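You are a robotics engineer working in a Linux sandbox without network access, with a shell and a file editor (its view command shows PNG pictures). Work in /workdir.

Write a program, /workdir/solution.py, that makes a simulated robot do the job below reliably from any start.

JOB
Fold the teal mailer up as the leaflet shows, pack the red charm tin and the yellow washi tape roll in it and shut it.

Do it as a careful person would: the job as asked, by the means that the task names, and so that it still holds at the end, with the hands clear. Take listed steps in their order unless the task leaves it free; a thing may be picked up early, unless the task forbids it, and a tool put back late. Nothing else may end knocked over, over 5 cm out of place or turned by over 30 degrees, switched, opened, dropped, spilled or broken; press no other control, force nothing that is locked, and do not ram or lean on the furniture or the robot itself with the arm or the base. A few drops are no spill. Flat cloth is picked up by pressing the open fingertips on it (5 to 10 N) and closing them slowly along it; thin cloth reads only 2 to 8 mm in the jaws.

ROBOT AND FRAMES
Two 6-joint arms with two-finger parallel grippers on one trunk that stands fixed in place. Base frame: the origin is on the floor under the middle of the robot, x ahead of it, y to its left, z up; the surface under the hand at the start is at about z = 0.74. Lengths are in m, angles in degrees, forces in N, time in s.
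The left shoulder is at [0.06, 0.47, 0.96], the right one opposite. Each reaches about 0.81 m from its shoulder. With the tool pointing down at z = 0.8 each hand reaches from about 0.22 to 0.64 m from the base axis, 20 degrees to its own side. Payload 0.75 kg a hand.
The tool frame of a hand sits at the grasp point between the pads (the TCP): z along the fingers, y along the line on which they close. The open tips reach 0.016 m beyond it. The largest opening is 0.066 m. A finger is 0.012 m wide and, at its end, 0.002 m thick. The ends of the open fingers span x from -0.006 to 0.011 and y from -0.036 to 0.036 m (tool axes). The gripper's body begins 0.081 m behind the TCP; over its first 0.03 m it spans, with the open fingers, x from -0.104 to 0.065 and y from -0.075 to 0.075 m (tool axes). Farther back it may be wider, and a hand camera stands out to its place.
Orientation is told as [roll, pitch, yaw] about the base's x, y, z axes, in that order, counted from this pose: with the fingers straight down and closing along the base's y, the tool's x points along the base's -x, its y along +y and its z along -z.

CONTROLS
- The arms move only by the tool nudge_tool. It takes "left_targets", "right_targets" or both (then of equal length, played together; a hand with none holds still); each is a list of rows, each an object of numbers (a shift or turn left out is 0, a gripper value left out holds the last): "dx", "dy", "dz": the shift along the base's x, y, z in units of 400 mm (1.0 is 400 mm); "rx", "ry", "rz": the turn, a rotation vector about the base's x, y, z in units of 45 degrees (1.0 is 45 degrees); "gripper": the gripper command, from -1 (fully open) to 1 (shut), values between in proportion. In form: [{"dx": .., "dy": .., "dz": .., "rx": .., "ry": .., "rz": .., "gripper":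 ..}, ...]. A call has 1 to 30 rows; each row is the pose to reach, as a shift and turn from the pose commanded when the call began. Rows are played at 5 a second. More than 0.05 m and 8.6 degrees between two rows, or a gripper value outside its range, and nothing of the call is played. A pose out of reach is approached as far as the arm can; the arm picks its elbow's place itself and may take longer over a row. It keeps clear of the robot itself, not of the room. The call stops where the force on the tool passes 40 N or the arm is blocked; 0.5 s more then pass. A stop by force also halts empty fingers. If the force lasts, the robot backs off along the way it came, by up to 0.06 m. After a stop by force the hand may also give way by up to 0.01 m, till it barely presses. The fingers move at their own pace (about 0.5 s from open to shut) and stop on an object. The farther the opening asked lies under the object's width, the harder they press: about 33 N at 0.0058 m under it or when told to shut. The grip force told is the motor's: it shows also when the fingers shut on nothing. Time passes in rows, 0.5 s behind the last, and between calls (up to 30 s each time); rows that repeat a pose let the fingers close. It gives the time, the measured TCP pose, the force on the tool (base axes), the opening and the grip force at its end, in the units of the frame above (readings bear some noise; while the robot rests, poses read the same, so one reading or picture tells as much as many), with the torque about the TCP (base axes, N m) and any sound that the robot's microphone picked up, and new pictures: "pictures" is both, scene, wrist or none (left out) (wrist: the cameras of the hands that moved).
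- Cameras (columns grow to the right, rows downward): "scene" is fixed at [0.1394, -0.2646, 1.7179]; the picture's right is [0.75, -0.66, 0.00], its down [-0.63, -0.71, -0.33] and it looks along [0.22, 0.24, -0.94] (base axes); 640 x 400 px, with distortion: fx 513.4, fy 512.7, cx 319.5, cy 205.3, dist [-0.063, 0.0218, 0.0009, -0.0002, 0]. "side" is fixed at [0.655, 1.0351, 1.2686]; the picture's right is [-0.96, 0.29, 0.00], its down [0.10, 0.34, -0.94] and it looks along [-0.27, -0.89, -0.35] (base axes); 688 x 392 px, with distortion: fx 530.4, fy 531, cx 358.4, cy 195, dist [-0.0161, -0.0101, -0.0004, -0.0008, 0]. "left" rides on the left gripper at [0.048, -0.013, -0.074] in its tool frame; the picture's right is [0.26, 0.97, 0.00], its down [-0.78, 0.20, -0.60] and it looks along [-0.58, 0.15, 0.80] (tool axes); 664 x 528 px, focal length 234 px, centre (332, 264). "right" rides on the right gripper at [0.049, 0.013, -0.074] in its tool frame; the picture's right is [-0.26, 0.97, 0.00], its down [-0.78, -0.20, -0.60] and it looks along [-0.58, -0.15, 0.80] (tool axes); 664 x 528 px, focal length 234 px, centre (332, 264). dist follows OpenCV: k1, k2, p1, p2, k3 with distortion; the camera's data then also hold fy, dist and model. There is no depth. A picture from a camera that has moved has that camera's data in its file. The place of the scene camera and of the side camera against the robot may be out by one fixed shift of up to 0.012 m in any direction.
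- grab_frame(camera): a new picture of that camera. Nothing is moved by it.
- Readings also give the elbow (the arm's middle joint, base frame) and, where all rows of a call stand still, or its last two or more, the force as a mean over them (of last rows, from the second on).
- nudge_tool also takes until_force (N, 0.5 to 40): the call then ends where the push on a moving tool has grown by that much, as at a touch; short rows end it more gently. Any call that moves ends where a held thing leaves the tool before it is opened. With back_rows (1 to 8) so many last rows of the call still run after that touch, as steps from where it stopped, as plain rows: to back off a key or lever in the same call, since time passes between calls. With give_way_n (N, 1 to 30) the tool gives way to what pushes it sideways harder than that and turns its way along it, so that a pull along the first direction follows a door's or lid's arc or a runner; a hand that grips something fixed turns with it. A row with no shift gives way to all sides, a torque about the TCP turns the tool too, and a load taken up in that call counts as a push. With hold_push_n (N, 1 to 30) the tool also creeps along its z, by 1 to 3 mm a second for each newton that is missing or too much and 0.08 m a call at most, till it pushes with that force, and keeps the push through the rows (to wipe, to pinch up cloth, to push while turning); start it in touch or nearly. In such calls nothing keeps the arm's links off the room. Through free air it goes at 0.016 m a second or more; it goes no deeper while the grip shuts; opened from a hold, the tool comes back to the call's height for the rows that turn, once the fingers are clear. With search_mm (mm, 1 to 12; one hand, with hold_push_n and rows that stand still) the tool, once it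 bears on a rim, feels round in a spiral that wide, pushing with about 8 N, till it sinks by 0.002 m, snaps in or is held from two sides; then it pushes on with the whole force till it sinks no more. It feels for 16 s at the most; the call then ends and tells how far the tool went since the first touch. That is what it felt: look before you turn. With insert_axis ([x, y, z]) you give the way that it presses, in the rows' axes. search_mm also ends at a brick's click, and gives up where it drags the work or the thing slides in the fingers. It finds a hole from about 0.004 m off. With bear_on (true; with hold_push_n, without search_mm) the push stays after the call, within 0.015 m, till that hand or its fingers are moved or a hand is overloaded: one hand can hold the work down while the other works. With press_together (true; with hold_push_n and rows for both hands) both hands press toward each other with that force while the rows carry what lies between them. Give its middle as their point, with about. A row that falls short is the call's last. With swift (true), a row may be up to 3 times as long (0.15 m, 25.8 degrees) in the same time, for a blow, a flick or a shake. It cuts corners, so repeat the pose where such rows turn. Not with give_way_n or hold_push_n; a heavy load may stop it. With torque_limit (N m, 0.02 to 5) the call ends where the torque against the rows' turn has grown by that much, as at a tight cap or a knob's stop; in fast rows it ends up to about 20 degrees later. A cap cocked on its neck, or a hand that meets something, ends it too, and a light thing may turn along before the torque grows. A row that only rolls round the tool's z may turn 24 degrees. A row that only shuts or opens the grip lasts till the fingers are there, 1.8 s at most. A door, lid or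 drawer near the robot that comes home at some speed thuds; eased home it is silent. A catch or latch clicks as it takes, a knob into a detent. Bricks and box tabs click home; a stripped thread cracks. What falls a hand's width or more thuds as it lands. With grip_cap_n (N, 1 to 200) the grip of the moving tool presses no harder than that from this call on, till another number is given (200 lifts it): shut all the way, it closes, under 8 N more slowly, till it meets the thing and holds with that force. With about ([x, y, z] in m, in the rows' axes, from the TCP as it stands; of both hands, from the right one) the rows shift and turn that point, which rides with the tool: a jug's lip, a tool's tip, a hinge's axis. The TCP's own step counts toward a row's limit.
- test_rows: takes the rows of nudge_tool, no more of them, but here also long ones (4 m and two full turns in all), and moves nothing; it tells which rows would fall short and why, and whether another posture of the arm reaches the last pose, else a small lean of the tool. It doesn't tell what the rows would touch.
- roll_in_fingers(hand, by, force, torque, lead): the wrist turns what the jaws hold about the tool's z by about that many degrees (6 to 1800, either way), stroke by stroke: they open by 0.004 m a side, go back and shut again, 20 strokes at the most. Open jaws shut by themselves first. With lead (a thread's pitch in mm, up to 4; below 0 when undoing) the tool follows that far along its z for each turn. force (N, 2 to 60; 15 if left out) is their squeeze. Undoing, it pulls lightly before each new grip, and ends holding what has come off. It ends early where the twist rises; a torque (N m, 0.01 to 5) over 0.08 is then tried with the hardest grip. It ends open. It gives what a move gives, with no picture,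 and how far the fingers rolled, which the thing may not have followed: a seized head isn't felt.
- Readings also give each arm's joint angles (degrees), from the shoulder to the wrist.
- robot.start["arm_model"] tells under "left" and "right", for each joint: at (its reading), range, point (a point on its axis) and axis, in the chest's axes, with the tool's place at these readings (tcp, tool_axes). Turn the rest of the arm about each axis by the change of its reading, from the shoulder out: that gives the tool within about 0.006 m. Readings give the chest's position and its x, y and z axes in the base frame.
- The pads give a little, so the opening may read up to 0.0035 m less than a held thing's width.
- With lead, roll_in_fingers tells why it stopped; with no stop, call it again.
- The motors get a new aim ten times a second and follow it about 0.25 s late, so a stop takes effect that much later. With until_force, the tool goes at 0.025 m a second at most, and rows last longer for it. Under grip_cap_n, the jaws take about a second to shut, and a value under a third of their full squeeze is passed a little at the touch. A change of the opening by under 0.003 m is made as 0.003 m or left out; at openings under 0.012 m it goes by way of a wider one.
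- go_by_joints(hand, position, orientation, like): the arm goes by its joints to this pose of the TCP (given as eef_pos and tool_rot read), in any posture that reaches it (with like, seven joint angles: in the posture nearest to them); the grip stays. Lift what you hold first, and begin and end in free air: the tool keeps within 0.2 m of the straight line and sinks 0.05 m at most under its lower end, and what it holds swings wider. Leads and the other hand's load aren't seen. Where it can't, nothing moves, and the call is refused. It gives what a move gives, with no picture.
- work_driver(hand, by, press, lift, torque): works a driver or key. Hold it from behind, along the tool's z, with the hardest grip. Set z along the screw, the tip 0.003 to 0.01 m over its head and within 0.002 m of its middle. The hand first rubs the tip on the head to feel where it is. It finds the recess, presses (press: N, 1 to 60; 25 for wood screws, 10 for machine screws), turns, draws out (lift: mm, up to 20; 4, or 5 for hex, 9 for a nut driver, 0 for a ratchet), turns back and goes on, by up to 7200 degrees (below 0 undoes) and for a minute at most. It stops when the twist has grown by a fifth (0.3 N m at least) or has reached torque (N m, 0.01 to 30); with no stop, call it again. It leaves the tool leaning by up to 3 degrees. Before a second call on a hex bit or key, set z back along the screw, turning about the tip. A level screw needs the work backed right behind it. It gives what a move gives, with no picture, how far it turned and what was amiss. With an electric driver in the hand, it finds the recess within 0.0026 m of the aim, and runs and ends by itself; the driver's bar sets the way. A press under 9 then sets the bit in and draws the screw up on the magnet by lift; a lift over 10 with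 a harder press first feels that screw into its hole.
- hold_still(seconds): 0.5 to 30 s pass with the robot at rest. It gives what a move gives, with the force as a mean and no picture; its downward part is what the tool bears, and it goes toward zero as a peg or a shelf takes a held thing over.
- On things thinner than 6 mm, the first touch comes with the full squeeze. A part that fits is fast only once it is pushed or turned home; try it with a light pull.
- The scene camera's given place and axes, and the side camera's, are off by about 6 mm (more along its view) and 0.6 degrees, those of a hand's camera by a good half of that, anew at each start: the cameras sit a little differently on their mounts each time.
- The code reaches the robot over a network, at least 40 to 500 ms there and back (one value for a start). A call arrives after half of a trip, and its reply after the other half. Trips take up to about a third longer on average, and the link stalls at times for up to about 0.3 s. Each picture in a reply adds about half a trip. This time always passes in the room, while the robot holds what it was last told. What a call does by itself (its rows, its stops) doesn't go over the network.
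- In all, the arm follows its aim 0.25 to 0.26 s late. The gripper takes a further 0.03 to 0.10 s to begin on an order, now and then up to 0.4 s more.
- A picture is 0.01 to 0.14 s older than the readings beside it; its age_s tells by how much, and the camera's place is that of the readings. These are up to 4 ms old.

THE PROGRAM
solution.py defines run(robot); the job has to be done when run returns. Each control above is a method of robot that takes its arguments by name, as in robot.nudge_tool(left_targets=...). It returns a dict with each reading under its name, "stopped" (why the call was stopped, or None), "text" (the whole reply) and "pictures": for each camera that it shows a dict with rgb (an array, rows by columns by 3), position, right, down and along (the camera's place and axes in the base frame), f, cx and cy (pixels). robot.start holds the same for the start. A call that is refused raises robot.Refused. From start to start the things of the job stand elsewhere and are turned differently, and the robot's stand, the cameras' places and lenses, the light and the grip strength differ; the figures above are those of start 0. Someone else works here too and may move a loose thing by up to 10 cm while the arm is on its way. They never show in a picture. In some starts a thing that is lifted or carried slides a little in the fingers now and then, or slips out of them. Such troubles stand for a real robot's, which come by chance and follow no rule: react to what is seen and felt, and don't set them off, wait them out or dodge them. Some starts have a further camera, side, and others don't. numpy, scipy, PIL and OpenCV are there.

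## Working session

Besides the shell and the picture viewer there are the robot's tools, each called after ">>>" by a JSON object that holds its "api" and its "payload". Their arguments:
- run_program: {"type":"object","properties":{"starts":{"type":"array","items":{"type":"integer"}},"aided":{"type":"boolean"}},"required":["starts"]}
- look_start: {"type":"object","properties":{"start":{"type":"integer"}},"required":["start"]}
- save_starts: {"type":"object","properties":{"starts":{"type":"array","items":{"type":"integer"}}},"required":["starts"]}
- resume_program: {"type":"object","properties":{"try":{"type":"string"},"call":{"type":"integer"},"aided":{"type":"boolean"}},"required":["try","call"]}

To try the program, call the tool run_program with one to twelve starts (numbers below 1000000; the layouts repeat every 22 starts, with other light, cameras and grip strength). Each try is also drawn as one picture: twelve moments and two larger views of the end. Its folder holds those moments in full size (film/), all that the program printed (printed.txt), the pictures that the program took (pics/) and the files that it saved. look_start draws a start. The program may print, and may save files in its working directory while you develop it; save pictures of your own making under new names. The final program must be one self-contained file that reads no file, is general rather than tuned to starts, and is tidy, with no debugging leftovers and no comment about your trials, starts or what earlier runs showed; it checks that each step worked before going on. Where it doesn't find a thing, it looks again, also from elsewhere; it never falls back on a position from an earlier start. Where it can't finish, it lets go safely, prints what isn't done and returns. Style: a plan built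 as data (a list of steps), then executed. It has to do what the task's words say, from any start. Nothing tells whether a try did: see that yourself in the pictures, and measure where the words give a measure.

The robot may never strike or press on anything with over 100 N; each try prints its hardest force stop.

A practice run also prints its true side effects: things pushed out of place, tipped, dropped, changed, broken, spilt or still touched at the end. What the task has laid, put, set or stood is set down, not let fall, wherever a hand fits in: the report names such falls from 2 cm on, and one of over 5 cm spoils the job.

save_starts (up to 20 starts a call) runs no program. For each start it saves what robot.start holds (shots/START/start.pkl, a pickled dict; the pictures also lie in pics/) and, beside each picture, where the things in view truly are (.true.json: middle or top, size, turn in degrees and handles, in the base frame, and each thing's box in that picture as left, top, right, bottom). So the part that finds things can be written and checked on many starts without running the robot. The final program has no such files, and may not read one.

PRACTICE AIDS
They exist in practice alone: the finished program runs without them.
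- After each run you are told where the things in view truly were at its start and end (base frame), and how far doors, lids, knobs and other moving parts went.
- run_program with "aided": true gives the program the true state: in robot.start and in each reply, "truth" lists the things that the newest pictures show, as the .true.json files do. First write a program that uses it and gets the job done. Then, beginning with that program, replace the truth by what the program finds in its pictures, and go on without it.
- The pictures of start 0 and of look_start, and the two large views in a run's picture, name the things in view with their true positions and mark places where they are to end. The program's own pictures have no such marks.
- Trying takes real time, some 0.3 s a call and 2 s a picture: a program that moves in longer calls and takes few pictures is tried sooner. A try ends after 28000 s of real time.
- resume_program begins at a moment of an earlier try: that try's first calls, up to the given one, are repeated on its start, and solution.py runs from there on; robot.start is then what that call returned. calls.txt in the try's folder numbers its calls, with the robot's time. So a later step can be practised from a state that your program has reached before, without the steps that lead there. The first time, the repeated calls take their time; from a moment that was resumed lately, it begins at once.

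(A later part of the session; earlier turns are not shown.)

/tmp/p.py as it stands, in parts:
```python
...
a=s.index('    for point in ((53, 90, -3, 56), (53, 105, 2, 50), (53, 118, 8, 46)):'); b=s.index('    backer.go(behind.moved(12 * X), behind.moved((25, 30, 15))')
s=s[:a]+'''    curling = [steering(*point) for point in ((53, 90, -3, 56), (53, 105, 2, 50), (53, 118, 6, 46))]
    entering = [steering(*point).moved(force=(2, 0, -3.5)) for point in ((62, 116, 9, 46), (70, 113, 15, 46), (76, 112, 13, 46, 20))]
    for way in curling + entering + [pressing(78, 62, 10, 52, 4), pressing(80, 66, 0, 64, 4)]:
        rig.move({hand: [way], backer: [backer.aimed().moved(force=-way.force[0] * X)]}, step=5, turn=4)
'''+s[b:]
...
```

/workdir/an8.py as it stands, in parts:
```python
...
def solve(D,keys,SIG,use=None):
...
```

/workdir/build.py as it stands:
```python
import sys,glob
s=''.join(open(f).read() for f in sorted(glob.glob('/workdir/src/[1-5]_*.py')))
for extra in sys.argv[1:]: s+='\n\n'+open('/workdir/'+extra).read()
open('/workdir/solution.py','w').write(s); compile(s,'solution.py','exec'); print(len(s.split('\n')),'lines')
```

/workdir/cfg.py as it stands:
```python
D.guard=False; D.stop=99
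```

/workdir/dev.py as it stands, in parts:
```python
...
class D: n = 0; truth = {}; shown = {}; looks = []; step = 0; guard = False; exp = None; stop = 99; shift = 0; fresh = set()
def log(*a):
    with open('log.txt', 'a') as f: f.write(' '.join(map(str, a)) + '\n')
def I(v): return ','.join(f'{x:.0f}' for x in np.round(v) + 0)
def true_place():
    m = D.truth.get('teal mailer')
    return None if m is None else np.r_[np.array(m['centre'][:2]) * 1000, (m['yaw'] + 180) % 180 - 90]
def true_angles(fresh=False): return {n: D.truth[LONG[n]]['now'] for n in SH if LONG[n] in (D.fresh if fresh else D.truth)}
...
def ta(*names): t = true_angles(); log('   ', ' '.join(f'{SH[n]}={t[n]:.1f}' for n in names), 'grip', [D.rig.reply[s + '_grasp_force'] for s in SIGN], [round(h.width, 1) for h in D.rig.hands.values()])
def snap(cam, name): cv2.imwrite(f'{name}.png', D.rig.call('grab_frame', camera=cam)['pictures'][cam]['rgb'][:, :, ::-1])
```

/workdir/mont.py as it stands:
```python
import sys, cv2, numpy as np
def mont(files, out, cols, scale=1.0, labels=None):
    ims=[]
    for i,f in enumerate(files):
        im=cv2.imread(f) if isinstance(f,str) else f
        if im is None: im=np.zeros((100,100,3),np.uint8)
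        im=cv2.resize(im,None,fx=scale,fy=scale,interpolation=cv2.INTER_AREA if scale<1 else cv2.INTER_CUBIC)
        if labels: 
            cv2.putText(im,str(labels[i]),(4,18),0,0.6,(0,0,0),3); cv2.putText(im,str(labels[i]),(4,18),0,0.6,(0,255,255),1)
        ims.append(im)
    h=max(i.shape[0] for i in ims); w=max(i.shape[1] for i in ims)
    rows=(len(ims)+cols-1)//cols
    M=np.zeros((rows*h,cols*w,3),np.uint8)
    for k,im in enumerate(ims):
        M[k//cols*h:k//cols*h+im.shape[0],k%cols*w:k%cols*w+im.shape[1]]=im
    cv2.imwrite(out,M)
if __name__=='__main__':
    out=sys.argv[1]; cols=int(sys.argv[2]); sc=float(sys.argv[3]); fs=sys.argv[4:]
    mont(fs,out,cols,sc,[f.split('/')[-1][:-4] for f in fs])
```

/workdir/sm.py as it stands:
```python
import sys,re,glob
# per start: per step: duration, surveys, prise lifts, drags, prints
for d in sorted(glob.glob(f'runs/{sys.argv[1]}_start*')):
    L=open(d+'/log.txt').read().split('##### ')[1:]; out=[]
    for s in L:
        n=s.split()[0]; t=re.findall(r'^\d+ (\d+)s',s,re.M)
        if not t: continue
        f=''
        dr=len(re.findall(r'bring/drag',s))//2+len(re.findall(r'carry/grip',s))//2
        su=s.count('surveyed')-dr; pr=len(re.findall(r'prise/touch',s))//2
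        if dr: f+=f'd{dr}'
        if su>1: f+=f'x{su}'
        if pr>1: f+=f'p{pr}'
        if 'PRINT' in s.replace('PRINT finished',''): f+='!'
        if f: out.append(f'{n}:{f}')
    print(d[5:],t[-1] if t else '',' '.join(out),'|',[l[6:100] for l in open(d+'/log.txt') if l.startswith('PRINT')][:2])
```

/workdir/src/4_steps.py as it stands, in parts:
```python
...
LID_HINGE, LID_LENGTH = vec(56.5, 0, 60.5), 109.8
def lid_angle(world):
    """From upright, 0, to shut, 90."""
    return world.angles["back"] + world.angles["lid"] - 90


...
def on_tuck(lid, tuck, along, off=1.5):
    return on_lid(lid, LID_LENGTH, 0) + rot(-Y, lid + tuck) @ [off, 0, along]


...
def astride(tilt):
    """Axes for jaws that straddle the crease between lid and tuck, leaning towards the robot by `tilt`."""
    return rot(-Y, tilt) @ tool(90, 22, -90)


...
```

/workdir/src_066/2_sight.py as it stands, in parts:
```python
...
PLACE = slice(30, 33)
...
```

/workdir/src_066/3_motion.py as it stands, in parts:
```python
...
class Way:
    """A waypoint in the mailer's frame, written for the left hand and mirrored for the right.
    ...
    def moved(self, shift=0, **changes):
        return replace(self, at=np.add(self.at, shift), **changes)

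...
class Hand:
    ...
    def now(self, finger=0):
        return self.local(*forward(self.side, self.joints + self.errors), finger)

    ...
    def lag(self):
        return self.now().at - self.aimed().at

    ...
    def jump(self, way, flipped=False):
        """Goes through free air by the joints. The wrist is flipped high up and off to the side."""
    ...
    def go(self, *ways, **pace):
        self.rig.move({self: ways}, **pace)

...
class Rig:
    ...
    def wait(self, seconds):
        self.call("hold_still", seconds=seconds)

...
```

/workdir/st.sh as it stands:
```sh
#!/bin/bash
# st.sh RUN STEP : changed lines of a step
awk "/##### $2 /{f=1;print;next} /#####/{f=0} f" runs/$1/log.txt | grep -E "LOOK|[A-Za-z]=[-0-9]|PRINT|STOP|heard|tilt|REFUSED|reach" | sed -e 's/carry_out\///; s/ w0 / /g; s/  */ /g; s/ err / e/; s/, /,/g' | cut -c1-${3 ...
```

```bash
cd /workdir
python3 sm.py 070 | cut -c1-110; ./st.sh 070_start14 16 150 | tail -3;  ./st.sh 070_start14 17 150 | head -14; ./st.sh 070_start18 16 150 | tail -2; ./st.sh 070_start18 17 150 | head -14; for r in runs/070_start*; do echo "${r#runs/} $(grep -E "LOOK [lr]s " $r/log.txt | sed 's/.*s \([A-Z]\|w\)/\1/' | tr '\n' ';') $(awk '/##### 17/{print p} /LOOK/{p=$0}' $r/log.txt | sed 's/.*\] [0-9.]*s//')"; done
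```

```text
070_start12  3:x2! 4:d1 6:d1 11:d1 12:d1 | ['move the yellow washi tape roll out of the way: the yellow washi 
070_start14 1138 4:d1 6:d1 11:d1 12:d1 17:x4! | ['tuck the lid in: the mailer is not seen where it should be\n
070_start15  4:d1 6:d1 11:d1 12:d1 | ['finished\n']
070_start16  4:d4 6:d1 12:d1 | ['finished\n']
070_start17  4:d1 6:d1 11:d1 12:d1 | ['finished\n']
070_start18  4:d1 6:d1 11:d1 12:d1 17:x3! | ['tuck the lid in: the mailer is not seen where it should be\n', '
070_start2  4:d3 6:d1 11:d1 12:d1 | ['finished\n']
070_start20  4:d1 6:d1 11:d1 12:d1 | ['finished\n']
070_start21  4:d1 6:d1 11:d1 12:d1 | ['finished\n']
070_start9  4:d3x2! 6:d1 11:d1 12:d1 | ['tip the back wall up: left hand out of reach, approached as far as th
468 932s fold_wing l:e(0,-2,0) 22N r:e(1,1,2) 10N | -2,-3,0 | Lid=-1 wR=95 
474 LOOK rs 355,0,1 e[3.8,1.8,0.6] ag [0.76,0.9] 1.3s wR=95(95)
480 LOOK slr 354,0,0 e[3.2,1.7,0.3] ag [0.82,0.68,0.51] 0.9s 
483 961s shut_lid r:e(5,3,0) w62 5N | -40,-3,0 | B=91 Lid=5 T=64 
485 967s shut_lid l:e(-2,-1,1) 11N | -41,-3,0 | T=66 
488 LOOK rl 354,0,0 e[41.2,2.7,0.3] ag [0.02,0.0] 2.1s F=86(90) B=87(91) Lid=50(5) T=80(67)
PRINT tuck the lid in: the mailer is not seen where it should be
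491 980s withdraw r:e(-6,2,-9) w66 7N | -46,-6,-1 | Lid=2 T=62 
498 LOOK slr 354,0,0 e[46.2,5.7,1.3] ag [0.24,0.09,0.16] 6.6s Lid=50 T=80 wL=94(93) wR=95(95)
503 LOOK slr 330,-3,-2 e[21.7,3.1,-0.7] ag [0.71,0.27,0.39] 6.4s F=74 B=80 Lid=36 T=16 eLF=90(90) eLB=90(90) oL=90(90) tL=90(90) iL=90(89) wL=84(93) e
505 1012s shut_lid r:e(0,0,0) w62 10N | -21,-2,1 | T=68 
506 1016s shut_lid r:e(19,8,-2) w62 5N | -26,-2,1 | Lid=6 T=66 
508 1021s shut_lid l:e(-1,0,2) 11N | -27,-3,1 | T=68 
511 LOOK rl 330,-3,-2 e[29.7,2.1,-2.7] ag [0.0,0.0] 2.8s F=74(90) B=80(91) Lid=50(5) T=80(69) wL=84(93) wR=88(95)
PRINT tuck the lid in: the mailer is not seen where it should be
512 1029s withdraw l:e(-4,-4,6) w12 13N | -31,-2,3 | T=71 
514 1035s withdraw r:e(-2,3,-8) w66 7N | -32,-4,2 | Lid=2 T=63 
455 LOOK rs 362,-3,1 e[1.5,1.2,0.6] ag [0.85,0.77] 1.2s wR=92(92)
461 LOOK slr 363,-3,0 e[2.2,1.1,0.3] ag [0.67,0.77,0.67] 1.0s 
464 825s shut_lid r:e(5,3,0) w62 6N | -36,-1,-2 | B=91 Lid=7 T=62 
467 832s shut_lid l:e(0,0,0) 16N | -37,-1,-2 | T=64 
469 LOOK rl 363,-3,0 e[37.2,1.1,2.3] ag [0.1,0.0] 2.7s B=87(91) Lid=50(7) T=80(64)
PRINT tuck the lid in: the mailer is not seen where it should be
472 844s withdraw r:e(-7,0,-11) w66 6N | -41,-3,-3 | Lid=5 T=61 
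479 LOOK slr 336,-5,-3 e[13.8,0.7,-0.1] ag [0.61,0.46,0.4] 8.3s Lid=19 T=116 wL=95(94) wR=96(92)
481 866s shut_lid r:e(-2,-2,2) w62 7N | -12,3,0 tilt1 | Lid=1 
482 869s shut_lid r:e(2,-1,1) w62 6N | -40,6,-1 | Lid=7 
484 875s shut_lid l:e(-1,-2,1) 10N | -40,6,0 | T=63 
487 LOOK rl 336,-5,-3 e[39.8,-6.3,-0.1] ag [0.03,0.0] 3.0s B=88(91) Lid=50(7) T=80(63) wR=96(92)
PRINT tuck the lid in: the mailer is not seen where it should be
490 888s withdraw r:e(-8,2,-11) w66 6N | -45,4,-2 | T=61 
497 LOOK slr 296,-1,-5 e[4.5,0.2,-0.5] ag [0.83,0.58,0.73] 7.9s Lid=13 T=54 wL=96(94) wR=96(92)
500 914s shut_lid r:e(5,-1,2) w63 8N | -4,0,0 | Lid=42 T=101 
070_start12 wL=93(93);wR=92(93);  
070_start14 wL=94(94);wR=95(95);  
070_start15 wL=94(92);wL=95(92) wR=93(93);  wL=95(92)
070_start16 wL=91(90);wR=91(93);  
070_start17 wL=94(92);wR=92(93);  wL=95(92)
070_start18 wL=94(94);wR=92(92);  
070_start2 wL=93(93);wR=93(94);  
070_start20 wL=94(94);wR=93(93);  
070_start21 wL=93(92);wR=92(92);  
070_start9 wL=94(93);wR=91(90);  
```

```bash
cd /workdir; cat > x1.py <<'E'
def exp(rig):
    hand = rig.hands['right']
    def steering(lid, tuck, tilt, gap=62, along=28):
        at = on_tuck(lid, tuck, along)
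        levers = [np.cross(at - hinge, Y)[::2] for hinge in (on_tuck(lid, tuck, 0, 0), LID_HINGE)]
        forward, up = np.linalg.solve(levers, [2.5 * max(tuck - rest, 0), 3.8 * max(lid - start, 0)])
        return Way(at, astride(tilt), gap, -gap / 2, (forward, 0, up))
    start, rest = lid_angle(rig.world), rig.world.angles["tuck"]
    log('start', start, 'rest', rest); ta('lid', 'back', 'tuck')
    way = steering(start, rest, -3).moved(force=0 * Z)
    hand.jump(way.moved((-30, 128, 50)))
    hand.go(way.moved((-10, 10, 35)), way.moved(8 * Z), step=15, rest=0)
    for lid in (2, 5, 8, 11, 14, 18, 22, 26, 32, 40, 52):
        tuck = np.interp(lid, [0, 10, 25, 40, 52], [rest, rest + 6, rest + 12, 76, 78])
        way = steering(lid, tuck, -3)
        hand.go(way, step=8, rest=0)
        log('  goal', lid, f'{tuck:.0f}', 'tip', I(hand.now(-31).at), 'aim', I(way.at), 'F', np.round(way.force, 1).tolist(), 'box', I(true_place() - rig.world.place)); ta('lid', 'back', 'tuck', 'left wing', 'right wing')
        if lid in (2, 14, 26): snap('left', f'lid{lid}')
D.exp = exp
E
python3 build.py dev.py cfg.py x1.py; echo 070_start14/state480.pkl >> resume.txt; ls runs/070_start14/state480.pkl
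```

```text
1600 lines
runs/070_start14/state480.pkl
```

>>> {"api": "resume_program", "payload": {"try": "070_start14", "call": 480, "aided": true}}

```text
start 14: the program ran to its end; ended at 974 s after 19 calls; force stops 0; side effects: none; picture: runs/071_start14/film.png
truly, at the start (base frame, m): teal mailer middle [0.339, 0.015, 0.741], turned -92.0 degrees; red charm tin middle [0.441, -0.289, 0.749], turned -128.0 degrees; teal mailer inside top [0.343, 0.015, 0.743], turned -92.0 degrees; yellow washi tape roll middle [0.452, 0.327, 0.748], turned -77.0 degrees; teal mailer left outer wall middle [0.343, 0.133, 0.741], turned to -0.0 degrees (shut 90.0, open 0.0); teal mailer left wall top middle [0.344, 0.165, 0.741], turned to 0.0 degrees (shut 90.0, open 0.0); teal mailer left inner wall middle [0.345, 0.198, 0.741], turned to 0.0 degrees (shut 90.0, open 0.0); teal mailer left front ear middle [0.258, 0.127, 0.741], turned to -0.0 degrees (shut 90.0, open 0.0); teal mailer left back ear middle [0.427, 0.122, 0.741], turned to 0.0 degrees (shut 90.0, open 0.0); teal mailer front wall middle [0.253, 0.018, 0.741], turned to 0.0 degrees (shut 90.0, open 0.0); teal mailer back wall middle [0.425, 0.012, 0.741], turned to -0.0 degrees (shut 90.0, open 0.0); teal mailer left lid wing middle [0.513, 0.107, 0.741], turned to 0.0 degrees (shut 90.0, open 0.0); teal mailer right front ear middle [0.25, -0.092, 0.741], turned to -0.0 degrees (shut 90.0, open 0.0); teal mailer lid middle [0.509, 0.009, 0.741], turned to -0.0 degrees (shut 90.0, open 0.0); teal mailer right outer wall middle [0.335, -0.103, 0.741], turned to -0.0 degrees (shut 90.0, open 0.0); teal mailer right wall top middle [0.334, -0.136, 0.741], turned to 0.0 degrees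 (shut 90.0, open 0.0)
truly, at the end (base frame, m): teal mailer middle [0.376, -0.001, 0.741], turned -92.0 degrees; red charm tin middle [0.362, -0.036, 0.752], turned -2.0 degrees; teal mailer inside top [0.38, -0.001, 0.743], turned -92.0 degrees; yellow washi tape roll middle [0.363, 0.027, 0.751], turned -77.0 degrees; teal mailer lid middle [0.432, -0.003, 0.855], turned to 1.0 degrees (shut 90.0, open 0.0); teal mailer right wall top middle [0.373, -0.087, 0.8], turned to 93.3 degrees (shut 90.0, open 0.0); teal mailer right lid wing middle [0.411, -0.09, 0.856], turned to 61.6 degrees (shut 90.0, open 0.0); teal mailer left wall top middle [0.378, 0.084, 0.8], turned to 90.6 degrees (shut 90.0, open 0.0); teal mailer tuck flap middle [0.425, -0.003, 0.935], turned to 14.5 degrees (shut 90.0, open 0.0); teal mailer front wall middle [0.29, 0.001, 0.742], turned to 0.1 degrees (shut 90.0, open 0.0); teal mailer right inner wall middle [0.373, -0.083, 0.771], turned to 86.0 degrees (shut 90.0, open 0.0); teal mailer right outer wall middle [0.373, -0.09, 0.771], turned to 89.5 degrees (shut 90.0, open 0.0); teal mailer left inner wall middle [0.378, 0.08, 0.771], turned to 88.7 degrees (shut 90.0, open 0.0); teal mailer left lid wing middle [0.423, 0.092, 0.856], turned to 33.9 degrees (shut 90.0, open 0.0); teal mailer back wall middle [0.432, -0.003, 0.771], turned to 89.4 degrees (shut 90.0, open 0.0); teal mailer left outer wall middle [0.378, 0.087, 0.771], turned to 89.5 degrees (shut 90.0, open 0.0)
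truly, parts that move: teal mailer left outer wall turns from 90 (shut) to 0 (open) degrees: -0 at the start, -0.1 to 93.9 on the way, 89.5 at the end; teal mailer left wall top turns from 90 (shut) to 0 (open) degrees: 0 at the start, -0.6 to 94.5 on the way, 90.6 at the end; teal mailer left inner wall turns from 90 (shut) to 0 (open) degrees: 0 at the start, 0 to 110.9 on the way, 88.7 at the end; teal mailer left front ear turns from 90 (shut) to 0 (open) degrees: -0 at the start, -0 to 2 on the way, 1.1 at the end; teal mailer left back ear turns from 90 (shut) to 0 (open) degrees: 0 at the start, -17.9 to 146.3 on the way, 89.5 at the end; teal mailer front wall turns from 90 (shut) to 0 (open) degrees: 0 at the start, 0 to 11.7 on the way, 0.1 at the end; teal mailer back wall turns from 90 (shut) to 0 (open) degrees: -0 at the start, -0 to 144.2 on the way, 89.4 at the end; teal mailer left lid wing turns from 90 (shut) to 0 (open) degrees: 0 at the start, 0 to 77.1 on the way, 33.9 at the end
```

```bash
cd /workdir; grep -A1 -E "goal|^start" runs/071_start14/log.txt | grep -v "^--" | paste - - | sed 's/grip.*//' | cut -c1-150; python3 - <<'E'
import cv2
from mont import mont
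mont([cv2.imread(f'runs/071_start14/lid{k}.png')[130:480,200:550] for k in (2,14,26)],'v/a.png',3,1.3)
E
```

```text
start 0.013071499090656857 rest 58.770978242056685	    Lid=-1.4 B=89.2 T=59.6 
  goal 2 60 tip 27,-1,186 aim 29,0,185 F [-0.0, 0.0, -0.1] box 20,-2,-1	    Lid=-3.4 B=88.9 T=-1.7 wL=33.9 wR=61.6 
  goal 5 62 tip 18,-1,182 aim 22,0,182 F [-0.1, 0.0, -0.3] box 20,-2,-1	    Lid=-3.3 B=88.9 T=-1.7 wL=33.9 wR=61.6 
  goal 8 64 tip 13,-1,181 aim 15,0,180 F [-0.1, 0.0, -0.4] box 20,-2,-1	    Lid=-3.3 B=88.9 T=-1.7 wL=33.9 wR=61.6 
  goal 11 65 tip 6,0,176 aim 9,0,176 F [-0.1, 0.0, -0.6] box 20,-2,-1	    Lid=-3.3 B=88.9 T=-1.7 wL=33.9 wR=61.6 
  goal 14 66 tip 1,-1,173 aim 3,0,173 F [-0.2, 0.0, -0.7] box 20,-2,-1	    Lid=-3.4 B=88.9 T=-1.7 wL=33.9 wR=61.6 
  goal 18 68 tip -6,0,166 aim -5,0,168 F [-0.2, 0.0, -0.8] box 20,-2,-1	    Lid=-1.5 B=88.9 T=-1.5 wL=33.9 wR=61.6 
  goal 22 70 tip -13,0,161 aim -13,0,163 F [-0.2, 0.0, -1.0] box 20,-2,-1	    Lid=-1.5 B=88.9 T=-1.5 wL=33.9 wR=61.6 
  goal 26 71 tip -21,1,155 aim -20,0,157 F [-0.1, 0.0, -1.1] box 20,-2,-1	    Lid=-1.5 B=88.9 T=-1.5 wL=33.9 wR=61.6 
  goal 32 73 tip -25,0,151 aim -29,0,148 F [-0.1, 0.0, -1.3] box 20,-2,-1	    Lid=-0.3 B=88.9 T=-1.0 wL=33.9 wR=61.6 
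  goal 40 76 tip -31,0,149 aim -40,0,134 F [0.1, 0.0, -1.6] box 20,-2,-1	    Lid=1.5 B=89.1 T=0.3 wL=33.9 wR=61.6 
  goal 52 78 tip -55,1,109 aim -52,0,111 F [0.3, 0.0, -1.9] box 22,-1,-2	    Lid=1.0 B=89.4 T=14.5 wL=33.9 wR=61.6 
```

View /workdir/v/a.png

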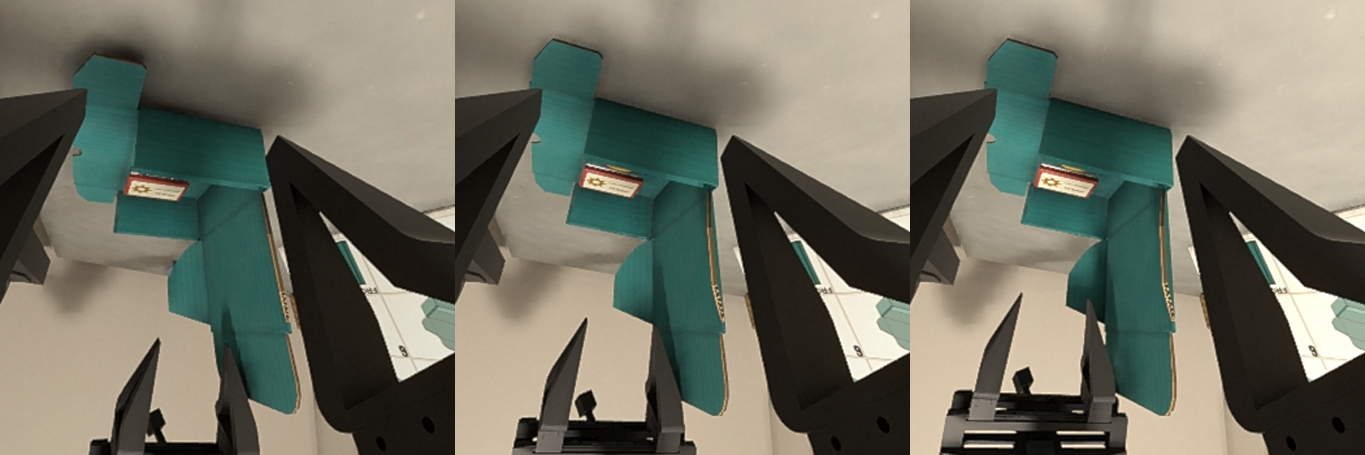

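```bash
cd /workdir; echo 070_start18/state461.pkl >> resume.txt; grep -h -A3 "##### 17" runs/070_start1[2458]/log.txt | grep shut | cut -c1-120; grep -E "^ *(13[0-9]|14[0-9]) " runs/070_start14/log.txt | grep -E "prise|LOOK" | cut -c1-120 | tail -7
```

```text
473 981s shut_lid/jump right | -7,-2,0  |  
474 984s carry_out/shut_lid r:e(-1,0,-1) w62 14N | -7,-2,0  |  
475 990s carry_out/shut_lid r:e(-2,0,0) w62 5N | -10,-2,0  | B=91 Lid=49 T=89 
481 953s shut_lid/jump right | -3,-2,0  |  
482 956s carry_out/shut_lid r:e(-1,0,0) w62 13N | -3,-2,0  |  
483 961s carry_out/shut_lid r:e(5,3,0) w62 5N | -40,-3,0  | B=91 Lid=5 T=64 
472 957s shut_lid/jump right | -3,-6,-1  |  
473 960s carry_out/shut_lid r:e(0,-1,0) w62 14N | -3,-6,-1  |  
474 965s carry_out/shut_lid r:e(0,0,0) w62 6N | -3,-6,-1  | B=91 Lid=49 T=86 
462 818s shut_lid/jump right | -2,-1,0  |  
463 821s carry_out/shut_lid r:e(-1,0,1) w62 12N | -2,-1,0  |  
464 825s carry_out/shut_lid r:e(5,3,0) w62 6N | -36,-1,-2  | B=91 Lid=7 T=62 
142 LOOK slr 411,0,0 err [2.5, 1.8, 0.4] ag [0.81, 0.85, 0.71] 1.0s eLB=-3(-7)
147 273s prise/jump right | -3,-3,0  |  
148 LOOK r 411,-1,0 err [3.4, 1.6, 0.3] ag [0.84] 0.5s F=2(1) eLB=-3(-7)
149 275s raise_front_wall/prise l:e(0,0,0) w0 25N r:e(-2,-1,1) w66 3N | -3,-2,0  |  
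```

>>> {"api": "resume_program", "payload": {"try": "070_start18", "call": 461, "aided": true}}

```text
start 18: the program ran to its end; ended at 832 s after 19 calls; force stops 1, the hardest at 40 N; side effects: swap box lid is still touched; swap box flap is still touched; picture: runs/072_start18/film.png
truly, at the start (base frame, m): teal mailer middle [0.248, 0.009, 0.741], turned -98.0 degrees; red charm tin middle [0.378, -0.346, 0.749], turned -76.0 degrees; teal mailer inside top [0.252, 0.008, 0.743], turned -98.0 degrees; yellow washi tape roll middle [0.347, 0.338, 0.748], turned -62.0 degrees; teal mailer right lid wing middle [0.404, -0.113, 0.741], turned to 0.0 degrees (shut 90.0, open 0.0); teal mailer right back ear middle [0.317, -0.112, 0.741], turned to 0.0 degrees (shut 90.0, open 0.0); teal mailer lid middle [0.417, -0.015, 0.741], turned to -0.0 degrees (shut 90.0, open 0.0); teal mailer right inner wall middle [0.223, -0.173, 0.741], turned to 0.0 degrees (shut 90.0, open 0.0); teal mailer right wall top middle [0.227, -0.141, 0.741], turned to 0.0 degrees (shut 90.0, open 0.0); teal mailer tuck flap middle [0.497, -0.027, 0.741], turned to -0.0 degrees (shut 90.0, open 0.0); teal mailer left wall top middle [0.269, 0.158, 0.741], turned to 0.0 degrees (shut 90.0, open 0.0); teal mailer right outer wall middle [0.232, -0.108, 0.741], turned to -0.0 degrees (shut 90.0, open 0.0); teal mailer left inner wall middle [0.274, 0.19, 0.741], turned to 0.0 degrees (shut 90.0, open 0.0); teal mailer left back ear middle [0.348, 0.106, 0.741], turned to 0.0 degrees (shut 90.0, open 0.0); teal mailer left outer wall middle [0.265, 0.125, 0.741], turned to -0.0 degrees (shut 90.0, open 0.0); teal mailer back wall middle [0.334, -0.003, 0.741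], turned to -0.0 degrees (shut 90.0, open 0.0)
truly, at the end (base frame, m): teal mailer middle [0.361, -0.003, 0.741], turned -90.0 degrees; red charm tin middle [0.37, -0.039, 0.752], turned 5.0 degrees; teal mailer inside top [0.365, -0.003, 0.743], turned -90.0 degrees; yellow washi tape roll middle [0.364, 0.029, 0.751], turned -53.0 degrees; teal mailer tuck flap middle [0.321, -0.003, 0.858], turned to 94.0 degrees (shut 90.0, open 0.0); teal mailer lid middle [0.377, -0.003, 0.839], turned to 44.0 degrees (shut 90.0, open 0.0); teal mailer right lid wing middle [0.361, -0.079, 0.824], turned to 93.0 degrees (shut 90.0, open 0.0); teal mailer left lid wing middle [0.361, 0.072, 0.824], turned to 94.7 degrees (shut 90.0, open 0.0); teal mailer front wall middle [0.304, -0.003, 0.771], turned to 89.6 degrees (shut 90.0, open 0.0); teal mailer right wall top middle [0.361, -0.088, 0.8], turned to 93.6 degrees (shut 90.0, open 0.0); teal mailer left wall top middle [0.361, 0.082, 0.801], turned to 84.6 degrees (shut 90.0, open 0.0); teal mailer back wall middle [0.416, -0.003, 0.771], turned to 91.3 degrees (shut 90.0, open 0.0); teal mailer right inner wall middle [0.361, -0.085, 0.771], turned to 85.7 degrees (shut 90.0, open 0.0); teal mailer right front ear middle [0.329, -0.088, 0.77], turned to 89.5 degrees (shut 90.0, open 0.0); teal mailer left inner wall middle [0.361, 0.078, 0.772], turned to 94.6 degrees (shut 90.0, open 0.0); teal mailer right outer wall middle [0.361, -0.092, 0.771], turned to 89.5 degrees (shut 90.0, open 0.0)
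truly, parts that move: teal mailer right lid wing turns from 90 (shut) to 0 (open) degrees: 0 at the start, 0 to 158.8 on the way, 93 at the end; teal mailer right back ear turns from 90 (shut) to 0 (open) degrees: 0 at the start, -22.9 to 147.1 on the way, 89.5 at the end; teal mailer lid turns from 90 (shut) to 0 (open) degrees: -0 at the start, -3.6 to 44 on the way, 44 at the end; teal mailer right inner wall turns from 90 (shut) to 0 (open) degrees: 0 at the start, 0 to 110.8 on the way, 85.7 at the end; teal mailer right wall top turns from 90 (shut) to 0 (open) degrees: 0 at the start, -0.5 to 98.8 on the way, 93.6 at the end; teal mailer tuck flap turns from 90 (shut) to 0 (open) degrees: -0 at the start, -0 to 108.6 on the way, 94 at the end; teal mailer left wall top turns from 90 (shut) to 0 (open) degrees: 0 at the start, -0.9 to 88.3 on the way, 84.6 at the end; teal mailer right outer wall turns from 90 (shut) to 0 (open) degrees: -0 at the start, -0 to 90.5 on the way, 89.5 at the end
```

```bash
cd /workdir; grep -A1 -E "goal|^start" runs/072_start18/log.txt | grep -v "^--" | paste - - | sed 's/grip.*//' | cut -c1-150; python3 - <<'E'
import cv2
from mont import mont
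mont([cv2.imread(f'runs/072_start18/lid{k}.png')[130:480,200:550] for k in (2,14,26)],'v/a.png',3,1.3)
E
```

```text
start -0.8958169110313889 rest 57.03516914952144	    Lid=-1.4 B=89.2 T=56.8 
  goal 2 58 tip 29,0,189 aim 29,0,185 F [-0.1, 0.0, -0.1] box -3,0,0	    Lid=1.7 B=89.5 T=62.9 wL=94.7 wR=93.0 
  goal 5 60 tip 22,0,185 aim 22,0,183 F [-0.1, 0.0, -0.2] box -3,0,0	    Lid=4.0 B=89.9 T=66.5 wL=94.7 wR=93.0 
  goal 8 62 tip 15,0,183 aim 15,0,180 F [-0.1, 0.0, -0.4] box -3,0,0	    Lid=6.3 B=90.5 T=67.6 wL=94.7 wR=93.0 
  goal 11 63 tip 10,0,180 aim 9,0,177 F [-0.2, 0.0, -0.5] box -3,0,0	    Lid=8.1 B=90.9 T=70.1 wL=94.7 wR=93.0 
  goal 14 65 tip 5,0,177 aim 3,0,174 F [-0.2, 0.0, -0.7] box -3,0,0	    Lid=10.2 B=91.3 T=72.5 wL=94.7 wR=93.0 
  goal 18 66 tip -2,0,172 aim -5,0,169 F [-0.2, 0.0, -0.8] box -3,0,0	    Lid=13.6 B=91.3 T=75.6 wL=94.7 wR=93.0 
  goal 22 68 tip -9,0,167 aim -13,0,164 F [-0.2, 0.0, -1.0] box -3,0,0	    Lid=17.1 B=91.3 T=79.3 wL=94.7 wR=93.0 
  goal 26 69 tip -15,0,160 aim -20,0,158 F [-0.2, 0.0, -1.1] box -3,0,0	    Lid=21.0 B=91.3 T=83.5 wL=94.7 wR=93.0 
  goal 32 72 tip -27,0,150 aim -29,0,148 F [-0.1, 0.0, -1.4] box -3,0,0	    Lid=28.3 B=91.3 T=84.8 wL=94.7 wR=93.0 
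  goal 40 76 tip -41,0,134 aim -40,0,134 F [0.2, 0.0, -1.8] box -3,0,0	    Lid=37.9 B=91.3 T=86.9 wL=94.7 wR=93.0 
  goal 52 78 tip -52,-1,113 aim -52,0,111 F [0.4, 0.0, -2.0] box -2,0,0	    Lid=44.0 B=91.3 T=94.0 wL=94.7 wR=93.0 
```

```bash
cd /workdir; cat > x1.py <<'E'
def exp(rig):
    hand = rig.hands['right']
    def steering(lid, tuck, tilt, gap=62, along=28):
        at = on_tuck(lid, tuck, along)
        levers = [np.cross(at - hinge, Y)[::2] for hinge in (on_tuck(lid, tuck, 0, 0), LID_HINGE)]
        forward, up = np.linalg.solve(levers, [2.5 * max(tuck - rest, 0), 3.8 * max(lid - start, 0)])
        return Way(at, astride(tilt), gap, -gap / 2, (forward, 0, up))
    for variant, dz in (('new', 9), ('old', 5), ('new', 5), ('new', -3), ('old', 9), ('old', 0), ('new', 0)):
        t = true_angles(); start, rest = t['lid'] + t['back'] - 90, t['tuck']; p0 = true_place()
        way = steering(start, rest, -3).moved(dz * Z, force=0 * Z)
        hand.jump(way.moved((-30, 128, 50)))
        hand.go(way.moved((-10, 10, 35)), way.moved(8 * Z), step=15, rest=0)
        if variant == 'old': hand.go(*(steering(lid, tuck, -3).moved(dz * Z) for lid, tuck in ((10, rest + 6), (22, rest + 11))), step=8)
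        else: hand.go(*(steering(lid, tuck, -3, along=25).moved(dz * Z, force=-(0.6 + lid / 30) * Z) for lid, tuck in ((start + 2, rest + 14), (12, rest + 19), (22, rest + 24))), step=5)
        log('RES', variant, dz, f'from {start:.0f},{rest:.0f}', 'lag', I(hand.lag()), 'slide', I(true_place() - p0)); ta('lid', 'tuck')
        hand.go(way.moved(10 * Z), way.moved((-10, 10, 40)), way.moved((-30, 128, 50)), rest=0)
        rig.world.state[PLACE] += true_place() - p0
        rig.wait(3)
D.exp = exp
E
python3 build.py dev.py cfg.py x1.py
```

```text
1600 lines
```

>>> {"api": "resume_program", "payload": {"try": "070_start18", "call": 461, "aided": true}}

```text
start 18: the program ran to its end; ended at 904 s after 36 calls; force stops 0; side effects: none; picture: runs/073_start18/film.png
truly, at the start (base frame, m): teal mailer middle [0.248, 0.009, 0.741], turned -98.0 degrees; red charm tin middle [0.378, -0.346, 0.749], turned -76.0 degrees; teal mailer inside top [0.252, 0.008, 0.743], turned -98.0 degrees; yellow washi tape roll middle [0.347, 0.338, 0.748], turned -62.0 degrees; teal mailer right lid wing middle [0.404, -0.113, 0.741], turned to 0.0 degrees (shut 90.0, open 0.0); teal mailer right back ear middle [0.317, -0.112, 0.741], turned to 0.0 degrees (shut 90.0, open 0.0); teal mailer lid middle [0.417, -0.015, 0.741], turned to -0.0 degrees (shut 90.0, open 0.0); teal mailer right inner wall middle [0.223, -0.173, 0.741], turned to 0.0 degrees (shut 90.0, open 0.0); teal mailer right wall top middle [0.227, -0.141, 0.741], turned to 0.0 degrees (shut 90.0, open 0.0); teal mailer tuck flap middle [0.497, -0.027, 0.741], turned to -0.0 degrees (shut 90.0, open 0.0); teal mailer left wall top middle [0.269, 0.158, 0.741], turned to 0.0 degrees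 (shut 90.0, open 0.0); teal mailer right outer wall middle [0.232, -0.108, 0.741], turned to -0.0 degrees (shut 90.0, open 0.0); teal mailer left inner wall middle [0.274, 0.19, 0.741], turned to 0.0 degrees (shut 90.0, open 0.0); teal mailer left back ear middle [0.348, 0.106, 0.741], turned to 0.0 degrees (shut 90.0, open 0.0); teal mailer left outer wall middle [0.265, 0.125, 0.741], turned to -0.0 degrees (shut 90.0, open 0.0); teal mailer back wall middle [0.334, -0.003, 0.741], turned to -0.0 degrees (shut 90.0, open 0.0)
truly, at the end (base frame, m): teal mailer middle [0.36, -0.003, 0.741], turned -90.0 degrees; red charm tin middle [0.369, -0.039, 0.752], turned 5.0 degrees; teal mailer inside top [0.364, -0.003, 0.743], turned -90.0 degrees; yellow washi tape roll middle [0.364, 0.029, 0.751], turned -53.0 degrees; teal mailer right lid wing middle [0.386, -0.079, 0.853], turned to 92.9 degrees (shut 90.0, open 0.0); teal mailer tuck flap middle [0.376, -0.003, 0.918], turned to 61.5 degrees (shut 90.0, open 0.0); teal mailer left lid wing middle [0.386, 0.072, 0.853], turned to 94.6 degrees (shut 90.0, open 0.0); teal mailer left wall top middle [0.36, 0.082, 0.801], turned to 84.6 degrees (shut 90.0, open 0.0); teal mailer left outer wall middle [0.36, 0.086, 0.771], turned to 89.6 degrees (shut 90.0, open 0.0); teal mailer left front ear middle [0.328, 0.082, 0.77], turned to 89.5 degrees (shut 90.0, open 0.0); teal mailer left inner wall middle [0.36, 0.079, 0.772], turned to 94.6 degrees (shut 90.0, open 0.0); teal mailer lid middle [0.408, -0.003, 0.855], turned to 6.7 degrees (shut 90.0, open 0.0); teal mailer right wall top middle [0.36, -0.088, 0.8], turned to 93.5 degrees (shut 90.0, open 0.0); teal mailer right outer wall middle [0.36, -0.091,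 0.771], turned to 89.5 degrees (shut 90.0, open 0.0); teal mailer right inner wall middle [0.36, -0.084, 0.771], turned to 85.8 degrees (shut 90.0, open 0.0); teal mailer right front ear middle [0.328, -0.088, 0.77], turned to 89.5 degrees (shut 90.0, open 0.0)
truly, parts that move: teal mailer right lid wing turns from 90 (shut) to 0 (open) degrees: 0 at the start, 0 to 93 on the way, 92.9 at the end; teal mailer right back ear turns from 90 (shut) to 0 (open) degrees: 0 at the start, 0 to 0 on the way, 0 at the end; teal mailer lid turns from 90 (shut) to 0 (open) degrees: -0 at the start, -1.4 to 19.4 on the way, 6.7 at the end; teal mailer right inner wall turns from 90 (shut) to 0 (open) degrees: 0 at the start, 0 to 85.8 on the way, 85.8 at the end; teal mailer right wall top turns from 90 (shut) to 0 (open) degrees: 0 at the start, 0 to 93.6 on the way, 93.5 at the end; teal mailer tuck flap turns from 90 (shut) to 0 (open) degrees: -0 at the start, -0 to 95.7 on the way, 61.5 at the end; teal mailer left wall top turns from 90 (shut) to 0 (open) degrees: 0 at the start, 0 to 84.7 on the way, 84.6 at the end; teal mailer right outer wall turns from 90 (shut) to 0 (open) degrees: -0 at the start, -0 to 89.6 on the way, 89.5 at the end
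```

```bash
cd /workdir; grep -A1 -E "^RES" runs/073_start18/log.txt | grep -v "^--" | paste - - | sed 's/grip.*//' | cut -c1-150
```

```text
RES new 9 from -2,56 lag 3,0,3 slide 0,0,0	    Lid=14.9 T=76.9 
RES old 5 from 3,62 lag 3,1,2 slide 0,0,0	    Lid=14.4 T=79.6 
RES new 5 from 3,62 lag 2,0,4 slide 0,0,0	    Lid=17.0 T=83.7 
RES new -3 from 5,62 lag 0,-2,5 slide 0,0,0	    Lid=18.9 T=95.7 
RES old 9 from 7,62 lag 3,1,1 slide 0,0,0	    Lid=16.4 T=71.3 
RES old 0 from 7,62 lag 1,-1,4 slide 0,0,0	    Lid=19.4 T=77.6 
RES new 0 from 8,62 lag 2,-1,4 slide 0,0,0	    Lid=17.9 T=93.2 
```

```bash
cd /workdir; ls; wc -l src/*.py
```

```text
an4.py
an5.py
an6.py
an7.py
an8.py
an9.py
build.py
cfg.py
dev.py
dry.py
dry2.py
dv.py
e30.py
e31.py
e32.py
e33.py
e34.py
e35.py
e36.py
e37.py
e38.py
e39.py
ed.py
ev.py
geo.py
hand.py
kin.py
kinlib.py
lg.sh
lib4.py
model.py
mont.py
old
opt.py
p_.py
pics
res.py
resume.txt
runs
shots
sl.py
sm.py
smoke.py
solution.py
src
src_063
src_064
src_066
st.sh
start0
steps.py
t.py
util.py
v
vis0.py
x1.py
  264 src/1_model.py
  324 src/2_sight.py
  224 src/3_motion.py
  583 src/4_steps.py
   83 src/5_plan.py
 1478 total
```

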